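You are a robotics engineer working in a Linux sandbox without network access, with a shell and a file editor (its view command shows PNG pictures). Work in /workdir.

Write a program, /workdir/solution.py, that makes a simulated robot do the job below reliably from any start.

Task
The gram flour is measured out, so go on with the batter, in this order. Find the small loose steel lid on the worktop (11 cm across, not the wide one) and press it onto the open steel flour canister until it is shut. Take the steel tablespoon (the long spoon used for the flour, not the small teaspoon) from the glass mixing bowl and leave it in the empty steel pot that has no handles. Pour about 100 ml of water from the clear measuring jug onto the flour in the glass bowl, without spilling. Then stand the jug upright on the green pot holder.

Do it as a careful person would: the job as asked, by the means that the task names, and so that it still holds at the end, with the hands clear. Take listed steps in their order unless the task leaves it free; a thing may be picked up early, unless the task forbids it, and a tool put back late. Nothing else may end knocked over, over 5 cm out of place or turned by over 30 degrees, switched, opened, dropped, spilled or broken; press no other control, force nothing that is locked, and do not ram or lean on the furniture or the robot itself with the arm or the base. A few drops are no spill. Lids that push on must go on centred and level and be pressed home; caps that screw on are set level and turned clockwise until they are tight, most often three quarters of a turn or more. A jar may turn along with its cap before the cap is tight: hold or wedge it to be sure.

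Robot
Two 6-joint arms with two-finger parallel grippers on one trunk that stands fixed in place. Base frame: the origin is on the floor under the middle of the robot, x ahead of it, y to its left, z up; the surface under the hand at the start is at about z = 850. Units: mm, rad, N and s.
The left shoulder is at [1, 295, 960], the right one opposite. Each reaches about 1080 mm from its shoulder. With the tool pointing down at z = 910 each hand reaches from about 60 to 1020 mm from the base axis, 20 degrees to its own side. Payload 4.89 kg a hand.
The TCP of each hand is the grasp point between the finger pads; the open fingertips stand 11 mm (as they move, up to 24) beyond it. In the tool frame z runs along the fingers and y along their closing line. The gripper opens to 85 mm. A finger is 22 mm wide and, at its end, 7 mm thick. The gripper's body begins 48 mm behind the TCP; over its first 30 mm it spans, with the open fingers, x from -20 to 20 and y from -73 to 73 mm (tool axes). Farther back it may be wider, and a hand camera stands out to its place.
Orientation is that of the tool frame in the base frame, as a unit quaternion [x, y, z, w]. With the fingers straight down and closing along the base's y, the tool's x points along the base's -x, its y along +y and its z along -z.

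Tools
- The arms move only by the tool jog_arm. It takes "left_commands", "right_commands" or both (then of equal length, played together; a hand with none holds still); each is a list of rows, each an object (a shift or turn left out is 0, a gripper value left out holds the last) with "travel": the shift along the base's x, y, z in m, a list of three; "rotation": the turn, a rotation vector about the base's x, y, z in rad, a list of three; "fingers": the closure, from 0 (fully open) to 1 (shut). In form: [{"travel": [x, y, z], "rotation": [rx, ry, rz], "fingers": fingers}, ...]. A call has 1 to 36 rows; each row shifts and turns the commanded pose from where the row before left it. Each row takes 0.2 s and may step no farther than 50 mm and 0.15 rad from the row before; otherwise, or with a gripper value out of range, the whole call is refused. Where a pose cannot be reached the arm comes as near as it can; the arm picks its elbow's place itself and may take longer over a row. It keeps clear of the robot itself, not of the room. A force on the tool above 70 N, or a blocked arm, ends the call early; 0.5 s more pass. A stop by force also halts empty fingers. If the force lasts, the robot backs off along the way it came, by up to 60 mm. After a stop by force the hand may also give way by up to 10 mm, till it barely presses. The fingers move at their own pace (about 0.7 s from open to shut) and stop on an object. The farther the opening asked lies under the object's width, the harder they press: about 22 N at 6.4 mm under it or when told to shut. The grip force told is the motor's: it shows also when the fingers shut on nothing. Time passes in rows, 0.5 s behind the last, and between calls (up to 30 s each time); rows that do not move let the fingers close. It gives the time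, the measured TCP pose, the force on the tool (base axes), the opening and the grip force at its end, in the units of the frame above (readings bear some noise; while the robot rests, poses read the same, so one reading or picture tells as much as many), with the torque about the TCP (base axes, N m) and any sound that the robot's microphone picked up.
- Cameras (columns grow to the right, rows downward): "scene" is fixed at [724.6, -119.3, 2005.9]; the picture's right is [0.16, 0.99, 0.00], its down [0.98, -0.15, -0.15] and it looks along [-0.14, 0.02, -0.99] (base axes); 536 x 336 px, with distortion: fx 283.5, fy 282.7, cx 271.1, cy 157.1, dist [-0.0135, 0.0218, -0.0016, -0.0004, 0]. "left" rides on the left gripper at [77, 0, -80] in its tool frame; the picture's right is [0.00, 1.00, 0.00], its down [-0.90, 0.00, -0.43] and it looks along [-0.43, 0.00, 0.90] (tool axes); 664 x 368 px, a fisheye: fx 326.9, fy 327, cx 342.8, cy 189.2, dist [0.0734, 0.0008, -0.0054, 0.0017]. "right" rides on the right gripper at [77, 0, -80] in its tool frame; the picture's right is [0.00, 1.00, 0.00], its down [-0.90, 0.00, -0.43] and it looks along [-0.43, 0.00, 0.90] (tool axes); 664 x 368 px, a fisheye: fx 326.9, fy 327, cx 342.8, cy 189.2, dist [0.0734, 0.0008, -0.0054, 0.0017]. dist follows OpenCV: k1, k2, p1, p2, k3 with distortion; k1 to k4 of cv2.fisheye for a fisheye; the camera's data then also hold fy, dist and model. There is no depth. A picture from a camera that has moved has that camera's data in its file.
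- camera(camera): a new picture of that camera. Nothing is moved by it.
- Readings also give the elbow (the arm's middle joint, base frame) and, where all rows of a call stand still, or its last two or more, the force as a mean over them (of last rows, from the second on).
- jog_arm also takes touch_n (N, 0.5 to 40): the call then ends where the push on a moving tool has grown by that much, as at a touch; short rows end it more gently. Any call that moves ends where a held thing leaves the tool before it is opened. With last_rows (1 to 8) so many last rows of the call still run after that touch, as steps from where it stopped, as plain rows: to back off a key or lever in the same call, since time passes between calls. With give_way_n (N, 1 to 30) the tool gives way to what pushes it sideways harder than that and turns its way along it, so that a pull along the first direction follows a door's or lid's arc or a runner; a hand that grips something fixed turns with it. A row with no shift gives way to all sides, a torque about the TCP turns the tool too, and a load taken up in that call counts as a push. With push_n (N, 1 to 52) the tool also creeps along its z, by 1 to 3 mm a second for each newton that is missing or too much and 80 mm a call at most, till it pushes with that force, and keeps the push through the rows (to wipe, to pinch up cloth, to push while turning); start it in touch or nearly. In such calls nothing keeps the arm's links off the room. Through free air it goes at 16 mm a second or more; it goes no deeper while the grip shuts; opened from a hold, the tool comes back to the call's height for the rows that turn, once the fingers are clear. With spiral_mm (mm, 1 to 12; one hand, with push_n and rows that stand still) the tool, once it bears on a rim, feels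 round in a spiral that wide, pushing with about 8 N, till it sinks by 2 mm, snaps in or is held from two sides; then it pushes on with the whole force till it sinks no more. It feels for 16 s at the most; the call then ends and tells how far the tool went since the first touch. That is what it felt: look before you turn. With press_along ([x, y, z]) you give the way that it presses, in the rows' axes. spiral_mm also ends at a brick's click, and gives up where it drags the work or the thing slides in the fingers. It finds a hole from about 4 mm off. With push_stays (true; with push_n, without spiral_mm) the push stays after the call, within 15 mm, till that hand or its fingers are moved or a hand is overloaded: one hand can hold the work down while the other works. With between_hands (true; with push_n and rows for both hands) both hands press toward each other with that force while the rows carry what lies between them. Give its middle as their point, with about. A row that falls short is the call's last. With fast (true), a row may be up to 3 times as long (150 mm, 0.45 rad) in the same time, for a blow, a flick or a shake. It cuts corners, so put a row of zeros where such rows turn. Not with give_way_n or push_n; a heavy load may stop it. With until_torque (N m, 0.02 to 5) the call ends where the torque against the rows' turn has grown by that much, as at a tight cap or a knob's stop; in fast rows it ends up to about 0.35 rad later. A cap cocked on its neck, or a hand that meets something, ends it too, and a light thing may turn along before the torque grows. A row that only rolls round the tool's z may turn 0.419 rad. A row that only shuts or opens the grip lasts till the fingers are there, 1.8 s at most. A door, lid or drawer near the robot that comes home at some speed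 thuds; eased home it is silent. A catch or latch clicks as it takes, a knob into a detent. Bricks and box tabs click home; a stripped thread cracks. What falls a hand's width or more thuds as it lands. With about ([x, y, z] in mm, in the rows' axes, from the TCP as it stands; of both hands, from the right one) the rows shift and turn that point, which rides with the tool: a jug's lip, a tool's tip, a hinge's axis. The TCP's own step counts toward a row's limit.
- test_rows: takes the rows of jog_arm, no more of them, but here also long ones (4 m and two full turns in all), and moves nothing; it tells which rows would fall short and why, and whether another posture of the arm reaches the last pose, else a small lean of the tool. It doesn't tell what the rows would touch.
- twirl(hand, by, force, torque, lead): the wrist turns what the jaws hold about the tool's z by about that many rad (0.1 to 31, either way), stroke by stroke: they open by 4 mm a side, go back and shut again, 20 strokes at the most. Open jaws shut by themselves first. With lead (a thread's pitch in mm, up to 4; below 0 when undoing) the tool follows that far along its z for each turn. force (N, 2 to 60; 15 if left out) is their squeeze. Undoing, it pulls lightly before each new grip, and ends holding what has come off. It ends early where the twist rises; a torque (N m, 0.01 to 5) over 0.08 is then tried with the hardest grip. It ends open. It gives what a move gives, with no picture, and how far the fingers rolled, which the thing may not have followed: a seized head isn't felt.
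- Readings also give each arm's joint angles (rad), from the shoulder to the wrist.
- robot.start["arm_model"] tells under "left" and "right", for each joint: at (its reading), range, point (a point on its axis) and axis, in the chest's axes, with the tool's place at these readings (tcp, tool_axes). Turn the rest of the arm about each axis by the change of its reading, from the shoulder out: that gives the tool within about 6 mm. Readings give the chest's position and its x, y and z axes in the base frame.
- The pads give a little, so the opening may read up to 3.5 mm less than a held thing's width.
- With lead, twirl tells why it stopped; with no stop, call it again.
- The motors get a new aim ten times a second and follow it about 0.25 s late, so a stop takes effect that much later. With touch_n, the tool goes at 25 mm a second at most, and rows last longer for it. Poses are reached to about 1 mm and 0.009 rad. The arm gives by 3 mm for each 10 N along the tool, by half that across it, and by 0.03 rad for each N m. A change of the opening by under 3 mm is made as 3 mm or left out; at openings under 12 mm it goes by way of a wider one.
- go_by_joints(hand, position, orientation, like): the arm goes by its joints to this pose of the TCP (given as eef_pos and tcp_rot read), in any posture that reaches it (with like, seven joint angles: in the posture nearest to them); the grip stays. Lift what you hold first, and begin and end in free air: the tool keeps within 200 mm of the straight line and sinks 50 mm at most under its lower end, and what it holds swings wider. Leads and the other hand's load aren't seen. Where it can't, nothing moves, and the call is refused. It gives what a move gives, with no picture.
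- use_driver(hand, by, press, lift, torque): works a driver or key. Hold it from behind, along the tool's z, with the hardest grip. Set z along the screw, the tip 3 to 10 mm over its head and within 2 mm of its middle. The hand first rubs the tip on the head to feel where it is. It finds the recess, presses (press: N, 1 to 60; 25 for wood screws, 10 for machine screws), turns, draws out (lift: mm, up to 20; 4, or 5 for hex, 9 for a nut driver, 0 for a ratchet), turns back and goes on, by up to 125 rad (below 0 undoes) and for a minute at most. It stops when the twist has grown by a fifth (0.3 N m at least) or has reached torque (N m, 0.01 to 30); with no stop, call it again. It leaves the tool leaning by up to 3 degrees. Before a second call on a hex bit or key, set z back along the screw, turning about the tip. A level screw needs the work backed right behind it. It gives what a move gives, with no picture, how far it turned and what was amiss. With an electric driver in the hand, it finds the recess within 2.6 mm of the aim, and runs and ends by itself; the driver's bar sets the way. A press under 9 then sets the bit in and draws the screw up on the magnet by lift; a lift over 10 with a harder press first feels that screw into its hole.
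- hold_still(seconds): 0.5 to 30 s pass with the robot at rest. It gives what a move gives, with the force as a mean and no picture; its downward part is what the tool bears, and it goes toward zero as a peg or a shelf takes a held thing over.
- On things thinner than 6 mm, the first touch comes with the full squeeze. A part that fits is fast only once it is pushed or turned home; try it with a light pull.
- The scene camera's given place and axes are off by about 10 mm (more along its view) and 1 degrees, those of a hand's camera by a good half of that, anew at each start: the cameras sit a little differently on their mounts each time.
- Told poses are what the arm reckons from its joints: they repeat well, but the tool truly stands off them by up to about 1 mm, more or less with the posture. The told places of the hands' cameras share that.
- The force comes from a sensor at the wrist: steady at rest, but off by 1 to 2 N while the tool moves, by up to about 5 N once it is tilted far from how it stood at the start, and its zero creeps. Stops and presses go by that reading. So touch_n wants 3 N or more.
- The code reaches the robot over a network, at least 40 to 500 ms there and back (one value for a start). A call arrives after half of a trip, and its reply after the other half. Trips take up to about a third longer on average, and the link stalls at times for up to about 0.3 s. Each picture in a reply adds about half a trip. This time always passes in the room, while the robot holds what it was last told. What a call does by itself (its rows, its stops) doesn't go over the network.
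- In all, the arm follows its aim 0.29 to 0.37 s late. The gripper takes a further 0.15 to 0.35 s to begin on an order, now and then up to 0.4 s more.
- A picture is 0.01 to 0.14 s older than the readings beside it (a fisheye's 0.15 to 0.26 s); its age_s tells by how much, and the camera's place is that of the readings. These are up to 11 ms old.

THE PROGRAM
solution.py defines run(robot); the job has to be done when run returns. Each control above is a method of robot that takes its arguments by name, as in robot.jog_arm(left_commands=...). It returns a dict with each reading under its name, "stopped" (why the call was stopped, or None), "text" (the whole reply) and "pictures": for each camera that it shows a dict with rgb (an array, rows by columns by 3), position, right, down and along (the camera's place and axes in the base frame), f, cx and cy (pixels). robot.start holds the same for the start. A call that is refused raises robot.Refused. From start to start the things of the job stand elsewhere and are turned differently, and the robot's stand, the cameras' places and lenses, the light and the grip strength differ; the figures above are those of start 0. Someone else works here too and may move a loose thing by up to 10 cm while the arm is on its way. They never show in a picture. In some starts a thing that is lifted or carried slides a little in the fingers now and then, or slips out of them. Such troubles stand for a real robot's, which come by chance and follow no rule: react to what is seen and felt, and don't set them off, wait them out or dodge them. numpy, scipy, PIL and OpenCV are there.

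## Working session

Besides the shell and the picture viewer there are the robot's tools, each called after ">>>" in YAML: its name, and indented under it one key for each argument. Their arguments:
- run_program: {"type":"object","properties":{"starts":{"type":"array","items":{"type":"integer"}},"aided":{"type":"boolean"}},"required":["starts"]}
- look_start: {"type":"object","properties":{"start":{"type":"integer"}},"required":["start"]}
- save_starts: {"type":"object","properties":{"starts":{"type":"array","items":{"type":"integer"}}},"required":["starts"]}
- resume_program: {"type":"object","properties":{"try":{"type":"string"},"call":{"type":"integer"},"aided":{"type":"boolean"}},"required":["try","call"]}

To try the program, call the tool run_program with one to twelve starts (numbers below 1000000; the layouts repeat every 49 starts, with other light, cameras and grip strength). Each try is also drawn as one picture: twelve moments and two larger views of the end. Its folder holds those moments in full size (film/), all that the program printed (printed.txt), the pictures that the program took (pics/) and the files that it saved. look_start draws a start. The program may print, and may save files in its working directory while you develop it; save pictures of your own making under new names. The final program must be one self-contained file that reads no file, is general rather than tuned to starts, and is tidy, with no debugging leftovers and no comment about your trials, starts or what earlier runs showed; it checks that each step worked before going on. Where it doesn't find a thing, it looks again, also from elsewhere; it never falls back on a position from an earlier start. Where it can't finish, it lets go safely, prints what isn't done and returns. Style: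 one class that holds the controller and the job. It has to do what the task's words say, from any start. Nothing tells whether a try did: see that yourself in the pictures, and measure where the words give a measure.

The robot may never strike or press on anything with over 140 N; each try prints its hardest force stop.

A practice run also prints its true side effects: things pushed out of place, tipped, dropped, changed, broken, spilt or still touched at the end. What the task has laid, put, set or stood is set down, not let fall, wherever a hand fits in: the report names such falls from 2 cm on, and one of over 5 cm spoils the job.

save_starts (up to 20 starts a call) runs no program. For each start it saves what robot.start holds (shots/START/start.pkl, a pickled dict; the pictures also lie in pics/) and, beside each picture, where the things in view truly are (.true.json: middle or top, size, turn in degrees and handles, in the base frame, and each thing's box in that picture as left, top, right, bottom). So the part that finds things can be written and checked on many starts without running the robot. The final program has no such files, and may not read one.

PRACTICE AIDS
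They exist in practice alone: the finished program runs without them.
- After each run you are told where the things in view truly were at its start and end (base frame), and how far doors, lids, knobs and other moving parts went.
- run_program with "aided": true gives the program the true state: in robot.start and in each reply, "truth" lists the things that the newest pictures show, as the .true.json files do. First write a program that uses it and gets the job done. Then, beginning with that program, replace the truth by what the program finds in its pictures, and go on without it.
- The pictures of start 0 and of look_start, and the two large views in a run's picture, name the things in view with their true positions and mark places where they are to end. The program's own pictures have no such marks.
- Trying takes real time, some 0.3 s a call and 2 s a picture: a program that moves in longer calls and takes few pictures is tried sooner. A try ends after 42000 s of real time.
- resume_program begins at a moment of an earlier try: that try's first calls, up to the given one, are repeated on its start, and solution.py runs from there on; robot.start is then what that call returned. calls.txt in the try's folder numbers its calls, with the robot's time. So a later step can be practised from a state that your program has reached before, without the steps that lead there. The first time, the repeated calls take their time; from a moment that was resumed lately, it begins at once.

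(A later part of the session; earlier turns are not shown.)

```bash
cd /workdir/dev; wc -l main.py; sed -n 1,420p main.py
```

```text
1234 main.py
"""Shuts the flour canister, moves the tablespoon into the pot, pours 100 ml of
water onto the flour and stands the jug on the pot holder.

Lengths are in mm and angles in degrees; places are in the robot's base frame.
A pose is a pair of a position and a rotation matrix.
"""
from contextlib import suppress

import cv2
import numpy as np
from scipy.ndimage import gaussian_filter1d
from scipy.optimize import least_squares
from scipy.spatial.transform import Rotation

X, Y, Z = np.eye(3)
HANDS = ("left", "right")
SHOULDER = {"left": np.array([60.0, 420.0, 960.0]), "right": np.array([60.0, -420.0, 960.0])}
CAMERA = np.array([77.0, 0.0, -80.0])  # in the tool frame
GAZE = 18.5  # from the tool's axis to a line of sight that is clear of the fingers
TOP = 850.0  # the worktop

HEIGHT = {"lid": 15.0, "canister": 125.0, "pot": 88.0, "bowl": 80.6, "jug": 145.5, "pot holder": 12.0}
RIMS = {"lid": (36.3, 53.6), "canister": (50.9,), "pot": (66.8, 77.8), "bowl": (91.0,), "jug": (59.2,)}  # radii
# How each thing looks from above, ring by ring: feature, height, inner and outer radius, weight.
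LOOKS = {
    "lid": [("edge", 15, 54, 56, 1), ("edge", 17, 34, 36, 0.3), ("bright", 16, 0, 52, 1),
            ("bright", 16, 61, 72, -1), ("yellow", 16, 0, 52, -1)],
    "canister": [("edge", 125, 51, 53, 1), ("yellow", 125, 0, 48, 1), ("yellow", 125, 57, 66, -0.5),
                 ("bright", 125, 0, 48, -0.3), ("green", 125, 0, 48, -1), ("red", 125, 0, 48, -1)],
    "pot": [("edge", 88, 77, 79, 1), ("edge", 88, 68, 70, 0.5), ("bright", 88, 71, 77, 1),
            ("bright", 88, 84, 92, -0.5), ("yellow", 88, 0, 75, -1), ("green", 88, 0, 75, -1)],
    "bowl": [("edge", 81, 88, 92, 1), ("yellow", 35, 25, 55, 1), ("bright", 35, 0, 55, 1),
             ("bright", 35, 70, 85, -0.5)],
    "jug": [("edge", 145, 58, 61, 1), ("edge", 45, 47, 52, 1), ("pale", 45, 0, 42, 1),
            ("bright", 45, 0, 42, -0.5), ("bright", 45, 58, 80, -1), ("pale", 45, 75, 95, -1)],
    "pot holder": [("green", 12, 0, 90, 1), ("green", 12, 115, 140, -1)],
}
# The least likeness, and the least share of its rims on edges, for a thing to count as seen.
LEAST = {"lid": (1.1, 0.55), "canister": (0.6, 0.6), "pot": (0.85, 0.4), "bowl": (1.3, 0.55),
         "jug": (0.1, 0.5), "pot holder": (0.55, 0.0)}

LID_GRIP = (48.0, 15.5)  # a TCP's distance from the held lid's axis, and its height over the lid's lower edge
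LID_LEAN = 16.0  # of each hand, away from the other
LID_TILT = 8.0  # at which the lid is hooked over the rim
JUG_LIP = np.array([73.5, 0.0, 145.0])  # in the jug's frame: x toward the spout, z up from its foot
POUR_WAY = -100.0  # the spout's bearing at which the right arm reaches through the whole pour
POUR_ML = 100.0
SLACK = 1.5  # a pinch on the jug that has thinned by this much is no longer safe


# Geometry

def unit(v):
    return np.asarray(v, float) / np.linalg.norm(v)


def heading(degrees):
    return np.array([np.cos(np.radians(degrees)), np.sin(np.radians(degrees)), 0.0])


def bearing(v):
    return np.degrees(np.arctan2(v[1], v[0]))


def wrapped(degrees):
    return (degrees + 180) % 360 - 180


def at_height(p, z):
    return np.array([p[0], p[1], z], float)


def apart(p, q):
    """The distance between two places as seen from above."""
    return np.hypot(p[0] - q[0], p[1] - q[1])


def turned(axis, degrees):
    return Rotation.from_rotvec(np.radians(degrees) * np.asarray(axis, float)).as_matrix()


def rotvec(R):
    return Rotation.from_matrix(R).as_rotvec()


def frame(z, x):
    z = unit(z)
    x = unit(x - z * (z @ x))
    return np.column_stack([x, np.cross(z, x), z])


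def leaning(side, degrees):
    """The tool pointing down with its camera on that side, its wrist leaning that way by so much."""
    return turned(np.cross(Z, heading(side)), degrees) @ frame(-Z, heading(side))


def backed(pose, distance):
    return pose[0] - distance * pose[1][:, 2], pose[1]


def raised(pose, distance):
    return pose[0] + distance * Z, pose[1]


def posture(hand, p, R):
    """For a tool pose: the arm's stretch (817 mm at most), its last joint's angle (rad) and its wrist link."""
    side = 1.0 if hand == "left" else -1.0
    wrist = p - 241.8 * R[:, 2] - SHOULDER[hand]
    swing = bearing(wrist) + side * np.degrees(np.arcsin(133.6 / max(np.hypot(*wrist[:2]), 140.0)))
    across = heading(swing + 90.0)
    link = unit(np.cross(R[:, 2], across))
    stretch = np.linalg.norm(wrist - 99.8 * link + side * 133.6 * across)
    return stretch, np.arctan2(link @ R[:, 1], -link @ R[:, 0]), link


def leeway(hand, poses):
    """How far, in about mm, the arm stays from the limits of its reach and roll along these poses."""
    stretch, roll = np.array([posture(hand, *pose)[:2] for pose in poses]).T
    widest = max(np.abs(roll).max(), np.abs(np.diff(roll)).max(initial=0))
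    nearest = min(apart(backed(pose, 241.8)[0], SHOULDER[hand]) for pose in poses)
    return min(805 - stretch.max(), nearest - 200, 100 * (3.0 - widest))


def homeward(hand, p):
    return bearing(SHOULDER[hand] - p)


def viewpoint(hand, target, distance, side, slant):
    """A tool pose within reach whose camera sees the target, as nearly as may be from the side and slant asked."""
    options = [(more, share) for more in range(-42, 45, 3) for share in (1, 0.75, 0.5, 0.25, 0)]
    for more, share in sorted(options, key=lambda option: max(option[0], -3 * option[0]) + 30 * (1 - option[1])):
        way, angle = homeward(hand, target) + share * side, np.clip(slant + more, 0, 55)
        R = leaning(way, angle - GAZE)
        p = target + distance * turned(np.cross(Z, heading(way)), angle) @ Z - R @ CAMERA
        if leeway(hand, [(p, R)]) > 8:
            return p, R
    return None


def shares(count, ease=False, rest=0):
    """The parts of a way that are done after each row, with rows of rest at the end."""
    count = max(1, int(np.ceil(count * (1.6 if ease else 1))))
    u = np.arange(1, count + 1) / count
    return np.r_[(1 - np.cos(np.pi * u)) / 2 if ease else u, np.ones(rest)]


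def rows_between(a, b, step, turn):
    """How many rows of so many mm and rad lie between two poses."""
    return max(np.linalg.norm(b[0] - a[0]) / step, np.linalg.norm(rotvec(b[1] @ a[1].T)) / turn)


def straight(start, goal, parts):
    """The poses at these parts of the straight way from one pose to another."""
    shift, turn = goal[0] - start[0], rotvec(goal[1] @ start[1].T)
    return [(start[0] + u * shift, Rotation.from_rotvec(u * turn).as_matrix() @ start[1]) for u in parts]


def sweep(hand, start, goal, count):
    """Poses on a straight way that turn the tool the way round that its last joint allows."""
    (p0, R0), (p1, R1) = start, goal
    roll0, roll1 = posture(hand, p0, R0)[1], posture(hand, p1, R1)[1]
    path = []
    for u in shares(count):
        p, z, roll = p0 + u * (p1 - p0), unit(R0[:, 2] + u * (R1[:, 2] - R0[:, 2])), roll0 + u * (roll1 - roll0)
        link = posture(hand, p, frame(z, X))[2]
        path.append((p, frame(z, -np.cos(roll) * link - np.sin(roll) * np.cross(z, link))))
    return path


# Pictures

def make_view(picture):
    """A picture with its camera's axes and the colour and edge maps that the finders use."""
    rgb = cv2.GaussianBlur(picture["rgb"].astype(np.float32), (0, 0), 0.6)
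    red, green, blue = np.moveaxis(rgb, 2, 0)
    white = float(np.clip(np.percentile(rgb.mean(2), 98), 130, 255))
    grey, value = rgb.mean(2) / white, rgb.max(2) + 30
    dv, du = np.gradient(grey)

    def edges(least):
        gain = 1 / (du * du + dv * dv + least ** 2)
        return cv2.GaussianBlur(np.dstack([(du * du - dv * dv) * gain, 2 * du * dv * gain]), (0, 0), 1.2)

    midtone = np.clip(1 - np.abs(np.log(np.maximum(grey, 0.01) / 0.4)) / 0.8, 0, 1)
    greenness = np.clip((green - np.maximum(red, blue)) / value / 0.15, 0, 1)
    return dict(picture, axes=np.column_stack([picture[k] for k in ("right", "down", "along")]),
                grey=grey, blue=picture["rgb"][..., 2].astype(np.float32) / white,
                edges=edges(0.008), sharp_edges=edges(0.1 * (grey + 0.15)),
                bright=np.clip((grey - 0.2) / 0.35, 0, 1) * (1 - greenness),
                pale=midtone * np.clip(1.5 - 8 * np.ptp(rgb, axis=2) / value, 0, 1),
                yellow=np.clip((np.minimum(red, green) - blue) / value / 0.2, 0, 1),
                green=greenness,
                red=np.clip((red - np.maximum(green, blue)) / value / 0.25, 0, 1))


def remounted(view, mount):
    """The view with its camera shifted and turned in its own axes."""
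    axes = view["axes"]
    return dict(view, position=view["position"] + axes @ mount[:3], axes=axes @ turned(mount[3:6], 1))


def project(view, points):
    x, y, z = np.moveaxis((points - view["position"]) @ view["axes"], -1, 0)
    k = view["dist"]
    if view["model"] == "fisheye":
        r = np.hypot(x, y) + 1e-9
        angle = np.arctan2(r, z)
        scale = angle * np.polyval([*k[::-1], 1], angle ** 2) / r
        u, v = x * scale, y * scale
    else:
        x, y = x / z, y / z
        r2 = x * x + y * y
        scale = np.polyval([k[4], k[1], k[0], 1], r2)
        u = x * scale + 2 * k[2] * x * y + k[3] * (r2 + 2 * x * x)
        v = y * scale + 2 * k[3] * x * y + k[2] * (r2 + 2 * y * y)
    return np.stack([view["f"] * u + view["cx"], view["fy"] * v + view["cy"]], -1)


def pick(image, pixels):
    """The image's values at a table of pixels."""
    return np.concatenate([cv2.remap(image, pixels[first:first + 30000].astype(np.float32), None, cv2.INTER_LINEAR,
                                     borderMode=cv2.BORDER_REPLICATE) for first in range(0, len(pixels), 30000)])


def inside(view, pixels):
    height, width = view["grey"].shape
    return ((pixels > 1) & (pixels < [width - 2, height - 2])).all(-1)


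def ring(centre, radius, height=0.0, side=0.0, half=178.0):
    """Points on a level circle over a centre, or on its arc to both sides of a bearing."""
    angles = np.radians(np.linspace(side - half, side + half, round(half / 2) + 1))
    return centre + np.column_stack([radius * np.cos(angles), radius * np.sin(angles), np.full_like(angles, height)])


def likeness(view, name, centre, half, cell):
    """A map of how much the worktop round a centre looks like the thing, and the places of the map's cells."""
    pad = int(max(term[3] for term in LOOKS[name]) / cell) + 3
    steps = np.arange(-int(half / cell) - pad, int(half / cell) + pad + 1) * cell
    gx, gy = np.meshgrid(centre[0] + steps, centre[1] + steps, indexing="ij")
    kx, ky = np.meshgrid(*[np.arange(-pad, pad + 1) * cell] * 2, indexing="ij")
    radius = np.hypot(kx, ky) + 1e-9
    score = 0
    for feature, height, inner, outer, weight in LOOKS[name]:
        pixels = project(view, np.dstack([gx, gy, np.full_like(gx, centre[2] + height)]))
        seen = inside(view, pixels).astype(np.float32)
        band = np.clip(np.minimum(radius - inner, outer - radius) / cell + 1, 0, 1)
        band /= band.sum()
        if feature == "edge":
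            dx, dy = np.gradient(cv2.GaussianBlur(pick(view["grey"], pixels), (0, 0), 0.7))
            gain = seen / (dx * dx + dy * dy + 0.012 ** 2)
            term = (cv2.filter2D((dx * dx - dy * dy) * gain, -1, band * (kx * kx - ky * ky) / radius ** 2)
                    + cv2.filter2D(2 * dx * dy * gain, -1, band * 2 * kx * ky / radius ** 2))
        else:
            term = cv2.filter2D(pick(view[feature], pixels) * seen, -1, band)
        score = score + weight * term / np.maximum(cv2.filter2D(seen, -1, band), 0.7)
    core = np.s_[pad:-pad, pad:-pad]
    return score[core], np.dstack([gx, gy, np.full_like(gx, centre[2])])[core]


def candidates(views, name, centre, half, cell, count):
    """The likeliest places of a thing, each with its likeness."""
    maps = [likeness(view, name, centre, half, cell) for view in views]
    score, places = np.mean([score for score, _ in maps], axis=0), maps[0][1]
    found = []
    for _ in range(count):
        best = np.unravel_index(score.argmax(), score.shape)
        found.append((score[best], places[best]))
        score[np.linalg.norm(places - places[best], axis=2) < 50] = -9
    return found


def alignment(view, curves, edges="edges"):
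    """How well the picture's edges run along each of these curves, from -1 to 1."""
    pixels = project(view, curves)
    tangent = np.gradient(pixels, axis=-2)
    angle = 2 * np.arctan2(tangent[..., 1], tangent[..., 0])
    grain = pick(view[edges], pixels)
    return -((grain[..., 0] * np.cos(angle) + grain[..., 1] * np.sin(angle)) * inside(view, pixels)).mean(-1)


def trace(view, curve, reach, line):
    """The strongest edges (or thin bright lines) near a curve: their pixels, normals and clearness."""
    pixels = project(view, curve)
    tangent = np.gradient(pixels, axis=0)
    tangent /= np.linalg.norm(tangent, axis=1, keepdims=True) + 1e-9
    normal = tangent[:, ::-1] * [1, -1]
    offsets = np.arange(-reach - 4, reach + 4.01, 0.25)
    strip = pixels[:, None] + offsets[:, None] * normal[:, None]
    image = view["blue" if line else "grey"]
    profile = np.mean([pick(image, strip + s * tangent[:, None]) for s in (-1.5, 0, 1.5)], axis=0)
    if line:
        profile = gaussian_filter1d(profile, 2, axis=1)
        middle, before, after = profile[:, 16:-16], profile[:, 6:-26], profile[:, 26:-6]
        energy = np.maximum(middle - np.maximum(before, after) / 2 - (before + after) / 4, 0) / 3
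    else:
        energy = gaussian_filter1d(np.abs(np.gradient(profile, 0.25, axis=1)), 4.5, axis=1)[:, 16:-16]
    offsets = offsets[16:-16]
    best = (energy * (1 - 0.3 * (offsets / reach) ** 2)).argmax(1)
    strength = energy[np.arange(len(best)), best]
    clear = strength ** 2 / (strength ** 2 + 0.012 ** 2) * inside(view, pixels) * (np.abs(offsets[best]) < reach)
    return pixels + offsets[best, None] * normal, normal, clear


def fit_edges(model, guess, spread, reaches=(6, 4, 2.5, 2.5), line=False):
    """Fits model(values) -> [(view, curve), ...] to the pictures.

    Gives the values and the share of the curves that lies on edges."""
    guess, spread = np.asarray(guess, float), np.asarray(spread, float)

    def gaps(x):
        return ((np.concatenate([project(view, curve) for view, curve in model(x)]) - found) * normal).sum(1)

    def misfit(x):
        gap = gaps(x) * clear / (reach / 4)
        return np.r_[np.sign(gap) * np.sqrt(np.log1p(gap * gap)) * reach / 4, (x - guess) / spread]

    values = guess
    for reach in reaches:
        found, normal, clear = map(np.concatenate, zip(*[trace(*part, reach, line) for part in model(values)]))
        values = least_squares(misfit, values, x_scale=spread, max_nfev=12).x
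    return values, np.mean(clear * (np.abs(gaps(values)) < 1.2))


# Finding things

def fit_rims(name, views, guess):
    """The foot of a round thing that stands near the guess, and how well its rims fit."""
    def rims(x):
        return [(view, ring(at_height(x, guess[2]), radius * x[2], HEIGHT[name]))
                for view in views for radius in RIMS[name]]

    values, quality = fit_edges(rims, (*guess[:2], 1), (5, 5, 0.02), (6, 6, 4, 2.5, 2.5), name == "canister")
    return at_height(values, guess[2]), quality * (abs(values[2] - 1) < 0.11)


def spot(name, views, guess, half=140):
    """Where the thing stands within so far of the guess, or None."""
    for score, place in candidates(views, name, guess, half, 1.25, 3):
        place, quality = fit_rims(name, views, place) if name in RIMS else (place, 1.0)
        if score >= LEAST[name][0] and quality >= LEAST[name][1]:
            return place
    return None


def fit_mount(views, guess):
    """How a hand's camera truly sits, from views of the canister's rim; None if they don't agree."""
    radius, height = RIMS["canister"][0], HEIGHT["canister"]
    sightings = []
    for view in views:
        starts = [candidates([view], "canister", guess + up * Z, 45, 1.25, 1)[0][1] for up in range(-30, 31, 10)]
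        foot, _ = max((fit_edges(lambda x: [(view, ring(x, radius, height))], start, (5, 5, 8), (8, 5, 3, 2.5), True)
                       for start in starts), key=lambda fit: fit[1])
        sightings.append((foot + height * Z - view["position"]) @ view["axes"])

    def misfit(x):
        cameras = [remounted(view, x) for view in views]
        rims = [camera["position"] + camera["axes"] @ seen for camera, seen in zip(cameras, sightings)]
        return np.r_[(np.array(rims) - at_height(x[6:], TOP + height)).ravel(), x[:3] / (6, 6, 10), x[3:6] / 0.6]

    rough = least_squares(misfit, np.r_[np.zeros(6), guess[:2]], loss="soft_l1")
    values, quality = fit_edges(
        lambda x: [(remounted(view, x), ring(at_height(x[6:], TOP), radius, height)) for view in views],
        rough.x, (2, 2, 2, 0.2, 0.2, 0.2, 2, 2), (3, 2.5), True)
    return values[:6] if quality > 0.65 else None


def fit_lid(views, centre, tilt=np.zeros(3), doubt=2.0):
    """From both hands' views: the middle of the lid's lower edge and its tilt (a rotation vector), or None.

    The doubt is how far the tilt may be off, in degrees."""
    def outline(x):
        Q = turned(at_height(x[3:5], 0), 1)
        curves = []
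        for view in views:
            side = bearing(view["position"] - centre)
            middle = x[:3] + x[5] * heading(side + 90)  # the two cameras may disagree a little sideways
            curves += [(view, middle + ring(np.zeros(3), radius, height, side, half) @ Q.T)
                       for radius, height, half in ((36.7, 15.9, 128), (55.3, 15.3, 28), (56.0, 0.0, 24))]
        return curves

    shifts = np.mgrid[-4:4.1, -4:4.1, -7:7.1:0.7].reshape(3, -1).T
    guesses = []
    for lean in [np.zeros(3)] + [2.5 * doubt * heading(side) for side in range(0, 360, 60)]:
        guess = np.r_[centre, (tilt + lean)[:2], 0]
        score = sum(alignment(view, curve + shifts[:, None], "sharp_edges") for view, curve in outline(guess))
        guesses.append((score.max(), np.r_[centre + shifts[score.argmax()], guess[3:]]))
    best = max(guesses, key=lambda guess: guess[0])[1]
    values, quality = fit_edges(outline, best, (2, 2, 2, doubt, doubt, 1), (3, 2.5, 2.5))
    return (values[:3], at_height(values[3:5], 0)) if quality > 0.51 else None


def handle_outline(tip, way, pitch, half_width=9.2):
    """The end of the spoon's handle, which rises by pitch toward its tip. Takes arrays of poses too."""
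    arc, run = np.radians(np.arange(-90, 91, 22.5)), np.linspace(12, 42, 10)
    back = np.r_[run[::-1], 9.2 - 9.2 * np.cos(arc), run]
    aside = half_width * np.r_[-np.ones(10), np.sin(arc), np.ones(10)]
    way, pitch = np.radians(way)[..., None], np.radians(pitch)[..., None]
    level = back * np.cos(pitch)
    offsets = np.broadcast_arrays(-level * np.cos(way) - aside * np.sin(way),
                                  -level * np.sin(way) + aside * np.cos(way), -back * np.sin(pitch))
    return tip[..., None, :] + np.stack(offsets, -1)


def fit_handle(views, guess):
    """The tip, bearing and pitch of the spoon's handle near a guess of them, and how well they fit."""
    return fit_edges(lambda x: [(view, handle_outline(x[:3], x[3], x[4])) for view in views],
                     guess, (5, 5, 5, 5, 5), (7, 4, 2.5, 2.5))


def spot_handle(views, vessel, centre, sides=np.arange(0, 360, 1.5)):
    """The tip, bearing and pitch of a spoon's handle that sticks out over a vessel's rim, or None."""
    side, beyond, skew, slope = (grid.ravel() for grid in np.meshgrid(
        sides, np.arange(14, 60, 5.0), np.arange(-27, 28, 9.0), (0.5, 0.77)))
    radius = RIMS[vessel][-1] + beyond
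    tips = centre + np.column_stack([radius * np.cos(np.radians(side)), radius * np.sin(np.radians(side)),
                                     HEIGHT[vessel] + slope * beyond])
    score = 0
    for view in views:
        edge, within, around = (handle_outline(tips, side + skew, 26.0, width) for width in (9.2, 4, 14))
```

```bash
cd /workdir/dev; sed -n 420,830p main.py
```

```text
        edge, within, around = (handle_outline(tips, side + skew, 26.0, width) for width in (9.2, 4, 14))
        contrast = pick(view["bright"], project(view, within)) - pick(view["bright"], project(view, around))
        score = score + alignment(view, edge) + 0.5 * contrast.mean(1)
    fits = [fit_handle(views, np.r_[tips[i], side[i] + skew[i], 26]) for i in np.argsort(-score)[:3]]
    handle, quality = max(fits, key=lambda fit: fit[1])
    return handle if quality > 0.45 else None


def on_jug(points, foot, way):
    """Points of the jug's own frame, for a jug that stands there with its spout that way."""
    return foot + points @ turned(Z, way).T


def jug_rim(half=178.0, spout=11.6):
    angles = np.linspace(-half, half, round(half / 2) + 1)
    return ring(np.zeros(3), RIMS["jug"][0] + spout * np.exp(-(angles / 17.5) ** 2), HEIGHT["jug"], 0, half)


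def fit_jug(views, foot, way):
    """The jug's foot and the bearing of its spout near a guess of them, and how well they fit."""
    values, quality = fit_edges(lambda x: [(view, on_jug(jug_rim(), x[:3], x[3])) for view in views],
                                np.r_[foot, way], (4, 4, 3 if len(views) > 1 else 0.3, 5))
    return values[:3], values[3], quality


def spout_way(views, foot):
    """The rough bearing of the jug's spout, told by the spout and by the handle opposite."""
    ways = np.arange(0, 360, 4.0)

    def all_round(points):
        return np.array([on_jug(points, foot, way) for way in ways])

    def handle(aside):
        return all_round(np.linspace([-86, aside, 135], [-62, aside, 135], 8))

    score = 0
    for view in views:
        score = score + alignment(view, all_round(jug_rim(32))) - alignment(view, all_round(jug_rim(16, 0)))
        for sign in (-1, 1):
            sheen = pick(view["grey"], project(view, handle(5 * sign))).mean(1).clip(0, 0.5)
            score = score + (alignment(view, handle(11.8 * sign)) + sheen) / 2
    return ways[score.argmax()]


def water_in_jug(views, foot):
    """The water in the standing jug in ml, from the height of its surface over its floor; None if unclear."""
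    floor, depths = 3.1, []

    def bore(level):
        return 47.8 + 0.073 * level

    for view in views:
        side = bearing(view["position"] - foot)
        base, sure = fit_edges(lambda x: [(view, ring(at_height(x, foot[2]), bore(floor), floor, side, 72))],
                               foot[:2], (4, 4), (5, 2.5, 2.5))
        base, levels = at_height(base, foot[2]), np.arange(20, 110, 0.5)
        score = alignment(view, np.array([ring(base, bore(level), level, side, 120) for level in levels]))
        (level,), clear = fit_edges(lambda x: [(view, ring(base, bore(x[0]), x[0], side, 120))],
                                    [levels[score.argmax()]], [3], (3, 2.5))
        if sure > 0.5 and clear > 0.4:
            depths.append(level)
    if len(depths) < 2 or np.ptp(depths) > 1.6:
        return None
    return np.pi * (bore(np.mean(depths)) ** 3 - bore(floor) ** 3) / (3 * 0.073) / 1000


# Planning grips

def lid_hands(side, centre, tilt=0.0, standoff=0.0):
    """Both hands' poses on the lid: the right one on that side, the left one opposite and raised by tilt."""
    Q = turned(np.cross(Z, heading(side)), tilt)
    return {hand: (centre + Q @ ((LID_GRIP[0] + standoff) * heading(way) + LID_GRIP[1] * Z), Q @ leaning(way, LID_LEAN))
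            for hand, way in (("right", side), ("left", side + 180))}


def lid_course(side, lid, canister, standoff):
    """The hands' poses at the corners of the lid's way to the canister."""
    rim = canister + HEIGHT["canister"] * Z
    return [lid_hands(side, *place, standoff) for place in
            ((lid + 150 * Z, 0), (lid, 0), (lid + 150 * Z, 0), (rim + 100 * Z, 0), (rim, LID_TILT), (rim, 0))]


def lid_sides(lid, canister):
    """The sides from which the right hand may take the lid, best first: clear of the canister and in reach."""
    balls = np.array([(0, sign * y, z, r) for sign in (-1, 1) for y, z, r in ((56, -40, 20), (54, -70, 20), (42, 0, 12))]
                     + [(0, 0, -100, 43), (77, 0, -88, 30), (45, 0, -100, 28)])

    def merit(side):
        room = min((apart((p + balls[:, :3] @ R.T).T, canister) - 52 - balls[:, 3]).min()
                   for standoff in (0, 8) for p, R in lid_hands(side, lid, 0, standoff).values())
        reach = min(leeway(hand, [poses[hand] for poses in lid_course(side, lid, canister, 0)]) for hand in HANDS)
        return min(30, room, 2 * reach + 12) - 0.05 * abs(side + 70)

    return sorted(range(-180, 20, 3), key=merit, reverse=True)


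def rim_pinch(angle, lean, sign, height):
    """A grip on the jug's wall, in the jug's frame: so far round from the spout, leaning along the wall."""
    out = heading(angle)
    along = sign * np.cross(Z, out)
    back = unit(Z + 0.09 * out) * np.cos(np.radians(lean)) + along * np.sin(np.radians(lean))
    return 56 * out + height * Z, frame(-back, along)


def holding(grip, foot, way):
    """The tool's pose for that grip on an upright jug."""
    return on_jug(grip[0], foot, way), turned(Z, way) @ grip[1]


def tipping(grip, bowl, tilt):
    """The tool's pose for that grip with the jug tilted so far; its lip is over the flour before any water runs."""
    forward = heading(POUR_WAY)
    Q = turned(np.cross(Z, forward), tilt) @ turned(Z, POUR_WAY)
    short, height = (np.interp(tilt, (28, 38, 48, 60, 70), values)
                     for values in ((70, 35, 10, 10, 10), (228, 185, 150, 128, 115)))
    lip = bowl - 10 * forward - short * X + height * Z
    return lip + Q @ (grip[0] - JUG_LIP), Q @ grip[1]


def tilt_that_keeps(ml):
    """The tool's tilt at which the jug keeps so much water."""
    return 57.7 + (412 - ml) / 21.8


def jug_course(foot, way, goal, turn, u):
    """The jug's foot and bearing part of the way to a goal; it turns mostly once it has left its place."""
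    return foot + u * (goal - foot), way + u * u * turn


def plan_jug_carry(foot, way, goal, turns, others):
    """An upright grip and one of these turns that keep the arm in reach and the handle off the other things."""
    def merit(plan):
        grip, turn = plan
        course = [jug_course(foot, way, goal, turn, u) for u in np.linspace(0, 1, 11)]
        poses = [raised(holding(grip, *place), 30) for place in course]
        bulk = np.array([p + R @ part - place[0] for (p, R), place in zip(poses, course)
                         for part in ((107, 0, -90), (0, 73, -60), (0, -73, -60))])
        room = min(apart(base - 100 * heading(spout), other) - radius
                   for base, spout in course[1:] for other, radius in others)
        return (10 * min(20, leeway("right", [backed(poses[0], 40)] + poses) - 10) + 5 * min(25, room)
                + bulk[:, 1].min() - 0.3 * bulk[:, 0].max() - 0.2 * abs(turn))

    grips = [rim_pinch(side * angle, 0, sign, 110) for angle in (65, 90, 115, 140) for side in (-1, 1) for sign in (-1, 1)]
    return max(((grip, turn) for grip in grips for turn in turns), key=merit)


class Cook:
    """Drives the two arms and does the job."""

    def __init__(self, robot):
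        self.robot = robot
        self.state = dict(robot.start)
        self.aim = {hand: self.pose(hand) for hand in HANDS}
        self.mount = {camera: np.zeros(6) for camera in HANDS + ("scene",)}
        self.scene = None
        self.at = {}  # where each thing was last seen
        self.spout = 0.0  # the bearing of the jug's spout
        self.pinch = 0.0  # the opening at which the fingers closed on the jug's wall
        # The lid between the hands: each hand's side, the lid's middle and tilt, and the trim of each hand's aim.
        self.sides, self.lid, self.trim, self.rest_force = {}, None, {}, 0.0
        self.snapped = False  # whether the lid was heard going home

    def work(self):
        steps = [(self.close_canister, "press the lid onto the canister"),
                 (self.move_spoon, "leave the tablespoon in the pot"),
                 (self.pour_water, "pour 100 ml of water onto the flour"),
                 (self.stand_jug, "stand the jug on the pot holder")]
        for done, (step, _) in enumerate(steps):
            try:
                step()
            except (RuntimeError, self.robot.Refused) as trouble:
                print(f"Stopped: {trouble}. Not done: {'; '.join(task for _, task in steps[done:])}.")
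                with suppress(self.robot.Refused):
                    self.let_go()
                break
        with suppress(self.robot.Refused):
            self.park(*HANDS)

    # Readings and motion

    def pose(self, hand):
        return (np.array(self.state[hand + "_eef_pos"], float),
                Rotation.from_quat(self.state[hand + "_tcp_rot"]).as_matrix())

    def force(self, hand):
        return np.array(self.state[hand + "_force"], float)

    def width(self):
        return self.state["right_gripper_width"]

    def holds(self):
        """Whether something is pinched in the right hand."""
        return 1.5 < self.width() < 25 and self.state["right_grip_force"] > 5

    def rows(self, paths):
        """The commands that take the hands from where they are aimed through these poses."""
        return {hand + "_commands": [{"travel": ((p - p0) / 1000).tolist(), "rotation": rotvec(R @ R0.T).tolist()}
                                     for (p0, R0), (p, R) in zip([self.aim[hand]] + path, path)]
                for hand, path in paths.items()}

    def play(self, paths, fingers=None, **options):
        """Runs the hands through these poses, one to a row. Gives the reason if they did not get there."""
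        stop = None
        while not stop and any(paths.values()):
            lead = shares(max(rows_between(self.aim[hand], path[0], 49, 0.145) for hand, path in paths.items()))
            paths = {hand: straight(self.aim[hand], path[0], lead) + path[1:] for hand, path in paths.items()}
            commands = self.rows({hand: path[:36] for hand, path in paths.items()})
            if fingers is not None:
                for rows in commands.values():
                    rows[0]["fingers"] = fingers
            self.state.update(self.robot.jog_arm(**commands, **options))
            stop = self.state["stopped"]
            self.snapped |= "heard: snap" in self.state["text"]
            for hand, path in paths.items():
                self.aim[hand], paths[hand] = path[:36][-1], path[36:]
                gap = np.linalg.norm(self.pose(hand)[0] - self.aim[hand][0]) - 0.6 * np.linalg.norm(self.force(hand))
                if self.state["stopped"] or gap > 4:
                    self.aim[hand] = self.pose(hand)
                if gap > 15 and not stop and not paths[hand]:
                    stop = "out of reach"
        return stop

    def move(self, goals, step=35.0, rest=0, **options):
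        """Moves the hands straight to these poses, by so many mm a row."""
        parts = shares(max(rows_between(self.aim[hand], goal, step, 0.1) for hand, goal in goals.items()), rest=rest)
        return self.play({hand: straight(self.aim[hand], goal, parts) for hand, goal in goals.items()}, **options)

    def shift(self, hand, by, **options):
        return self.move({hand: (self.aim[hand][0] + by, self.aim[hand][1])}, **options)

    def settle(self, goals):
        """Moves to these poses in free air and takes out what the arms are off by."""
        self.move(goals, step=25, rest=1)
        self.aim.update({hand: self.pose(hand) for hand in goals})
        self.move(goals, rest=1)

    def travel(self, goals, fingers=None):
        """Takes the hands to these poses, high over the things on the worktop."""
        count = 1
        for hand, goal in goals.items():
            path = [self.aim[hand]] + sweep(hand, self.aim[hand], goal, 20)
            turn = max(np.linalg.norm(rotvec(b[1] @ a[1].T)) for a, b in zip(path, path[1:]))
            count = max(count, 20 * turn / 0.13, np.linalg.norm(goal[0] - path[0][0]) / 45)
        stop = self.play({hand: sweep(hand, self.aim[hand], goal, count) + [goal] * 2
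                          for hand, goal in goals.items()}, fingers)
        self.aim.update({hand: self.pose(hand) for hand in goals})
        return stop

    def grip(self, hand, fingers):
        self.play({hand: [self.aim[hand]] * 3}, fingers)

    def withdraw(self, *hands):
        """Draws the hands back along their fingers till they are over everything on the worktop."""
        self.aim.update({hand: self.pose(hand) for hand in hands})
        goals = {hand: backed(self.aim[hand], np.clip(TOP + 230 - self.aim[hand][0][2], 0, 230)) for hand in hands}
        for _ in range(3):
            if not self.move(goals, step=15):
                return

    def park(self, *hands, aside=420.0):
        if min(self.pose(hand)[0][2] for hand in hands) < TOP + 175:
            self.withdraw(*hands)
        self.travel({hand: (np.array([410.0, aside if hand == "left" else -aside, TOP + 470]), leaning(180, 0))
                     for hand in hands}, 0.0)

    def carry_along(self, path):
        """Takes what the right hand holds through these poses. False if it was lost or met something."""
        for _ in range(4):
            stop = self.play({"right": path})
            if not stop or "left the tool" not in stop or not self.holds():
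                return not stop and self.holds()
            path = path[np.argmin([rows_between(self.aim["right"], pose, 50, 0.15) for pose in path]):]
        return False

    def carry(self, goal, step, rest=0):
        parts = shares(rows_between(self.aim["right"], goal, step, 0.07), ease=True, rest=rest)
        return self.carry_along(straight(self.aim["right"], goal, parts))

    def set_down(self, height, fingers, touches=1):
        """Lowers the right hand toward that height till what it holds touches, then opens it and draws it back."""
        low = (at_height(self.aim["right"][0], height), self.aim["right"][1])
        for _ in range(touches):
            if not (self.holds() and self.move({"right": low}, step=3, touch_n=4)):
                break
        self.grip("right", fingers)
        self.withdraw("right")

    def let_go(self):
        """Puts down whatever is still held."""
        if self.lid is not None:
            self.put_lid_back()
        elif self.holds():
            self.set_down(TOP + 25, 0.5)

    # Looking

    def view(self, camera):
        self.state.update(self.robot.camera(camera=camera))
        return remounted(make_view(self.state["pictures"][camera]), self.mount[camera])

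    def look(self, hand, target, distance, side=0.0, slant=GAZE):
        """A view of the target, from a side counted from that of the hand's shoulder."""
        pose = viewpoint(hand, target, distance, side, slant)
        if pose is not None:
            self.travel({hand: pose}, 0.0)
        return self.view(hand)

    def survey(self, aside):
        self.park(*HANDS, aside=aside)
        self.scene = self.view("scene")

    def watch(self, name, hand, guess, side=0.0):
        """Looks for a thing near a guess till it is seen twice in one place. Gives that place or None."""
        for looks in range(5):
            distance = 300 if name in ("lid", "canister", "pot") else 340
            view = self.look(hand, guess + 0.7 * HEIGHT[name] * Z, distance, side, 25 if guess[0] > 650 else GAZE)
            place = spot(name, [view], guess)
            if place is None or (looks and apart(place, guess) < 5):
                return place
            guess = place
        return None

    def glance(self, name):
        """Looks for a thing from afar with the left hand, while the right one is busy over it."""
        place = spot(name, [self.look("left", self.at[name], 560, -20, 42)], self.at[name])
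        self.park("left")
        return place

    def find(self, name, hand, decoys=()):
        """Finds a thing where it was last seen, or else where the scene camera suggests."""
        taken = [self.at[other] for other in ("canister", "pot", "bowl") if other != name and other in self.at]

        def free(place):
            return place is not None and all(apart(place, other) > 45 for other in taken + list(decoys))

        for attempt, (aside, side) in enumerate(((420, 0), (420, -40), (520, 40))):
            if attempt or self.scene is None:
                self.survey(aside)
            guesses = [self.at[name]] if name in self.at else []
            guesses += [place for _, place in candidates([self.scene], name, (680, 30, TOP), 480, 3.0, 4 + attempt)]
            for guess in filter(free, guesses):
                place = self.watch(name, hand, guess, side)
                if free(place):
                    self.at[name] = place
                    return place
        raise RuntimeError(f"the {name} was not found")

    def calibrate(self, hand):
        """Learns how the hand's camera sits by looking at the canister's rim from several sides."""
        for attempt in range(3):
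            canister = self.find("canister", hand)
            views = [self.look(hand, canister + HEIGHT["canister"] * Z, distance + 15 * attempt, side, slant)
                     for distance, side, slant in ((300, 0, 15), (180, -90, 27), (170, 0, 32), (180, 90, 27))]
            mount = fit_mount(views, canister)
            if mount is not None:
                self.mount[hand] = mount
                return
            del self.at["canister"]
        raise RuntimeError(f"the {hand} camera could not be calibrated")

    # The lid. It is wider than a gripper opens, so each hand's two fingertips bear on one side of it.

    def close_canister(self):
        self.calibrate("right")
        self.park("right")
        self.calibrate("left")
        for _ in range(5):
            if self.take_lid() and self.seat_lid():
                self.press_lid()
                return
            self.put_lid_back()
            self.park("right")
        raise RuntimeError("the lid could not be set on the canister")

    def lid_hands(self, centre, tilt=0.0, standoff=0.0):
        return lid_hands(self.sides["right"], centre, tilt, standoff)

    def choose_sides(self, lid, canister):
        """Picks the best grip on the lid with which the arms stay clear of each other all the way."""
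        sides = lid_sides(lid, canister)

        def clear(side):
            course = lid_course(side, lid, canister, -4)
            paths = {hand: sweep(hand, self.aim[hand], course[0][hand], 12) + [poses[hand] for poses in course[1:]]
                     for hand in HANDS}
            return "would fall short" not in self.robot.test_rows(**self.rows(paths))["text"]

        side = next(filter(clear, sides[:25]), sides[0])
        self.sides = {"right": side, "left": side + 180}

    def steer_lid(self, course):
        """Runs the held lid through these places and tilts. False if the hands were stopped."""
        poses = [self.lid_hands(*place) for place in course]
        stop = self.play({hand: [(pose[hand][0] + self.trim[hand], pose[hand][1]) for pose in poses] for hand in HANDS})
        self.lid = course[-1]
        if stop:
            off = np.mean([self.pose(hand)[0] - poses[-1][hand][0] for hand in HANDS], axis=0)
            self.lid = (self.lid[0] + off, self.lid[1])
        return not stop

    def carry_lid(self, centre, tilt=0.0, step=1.0, rest=0):
        """Takes the lid straight there, going on after a stop only if it is still in the hands."""
        for _ in range(3):
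            start, tilted = self.lid
            count = max(np.linalg.norm(centre - start), 1.2 * abs(tilt - tilted)) / step
            if self.steer_lid([(start + u * (centre - start), tilted + u * (tilt - tilted))
                               for u in shares(count, rest=rest)]):
                return True
            if self.held_lid([self.view(hand) for hand in HANDS]) is None:
                break
        return False
```

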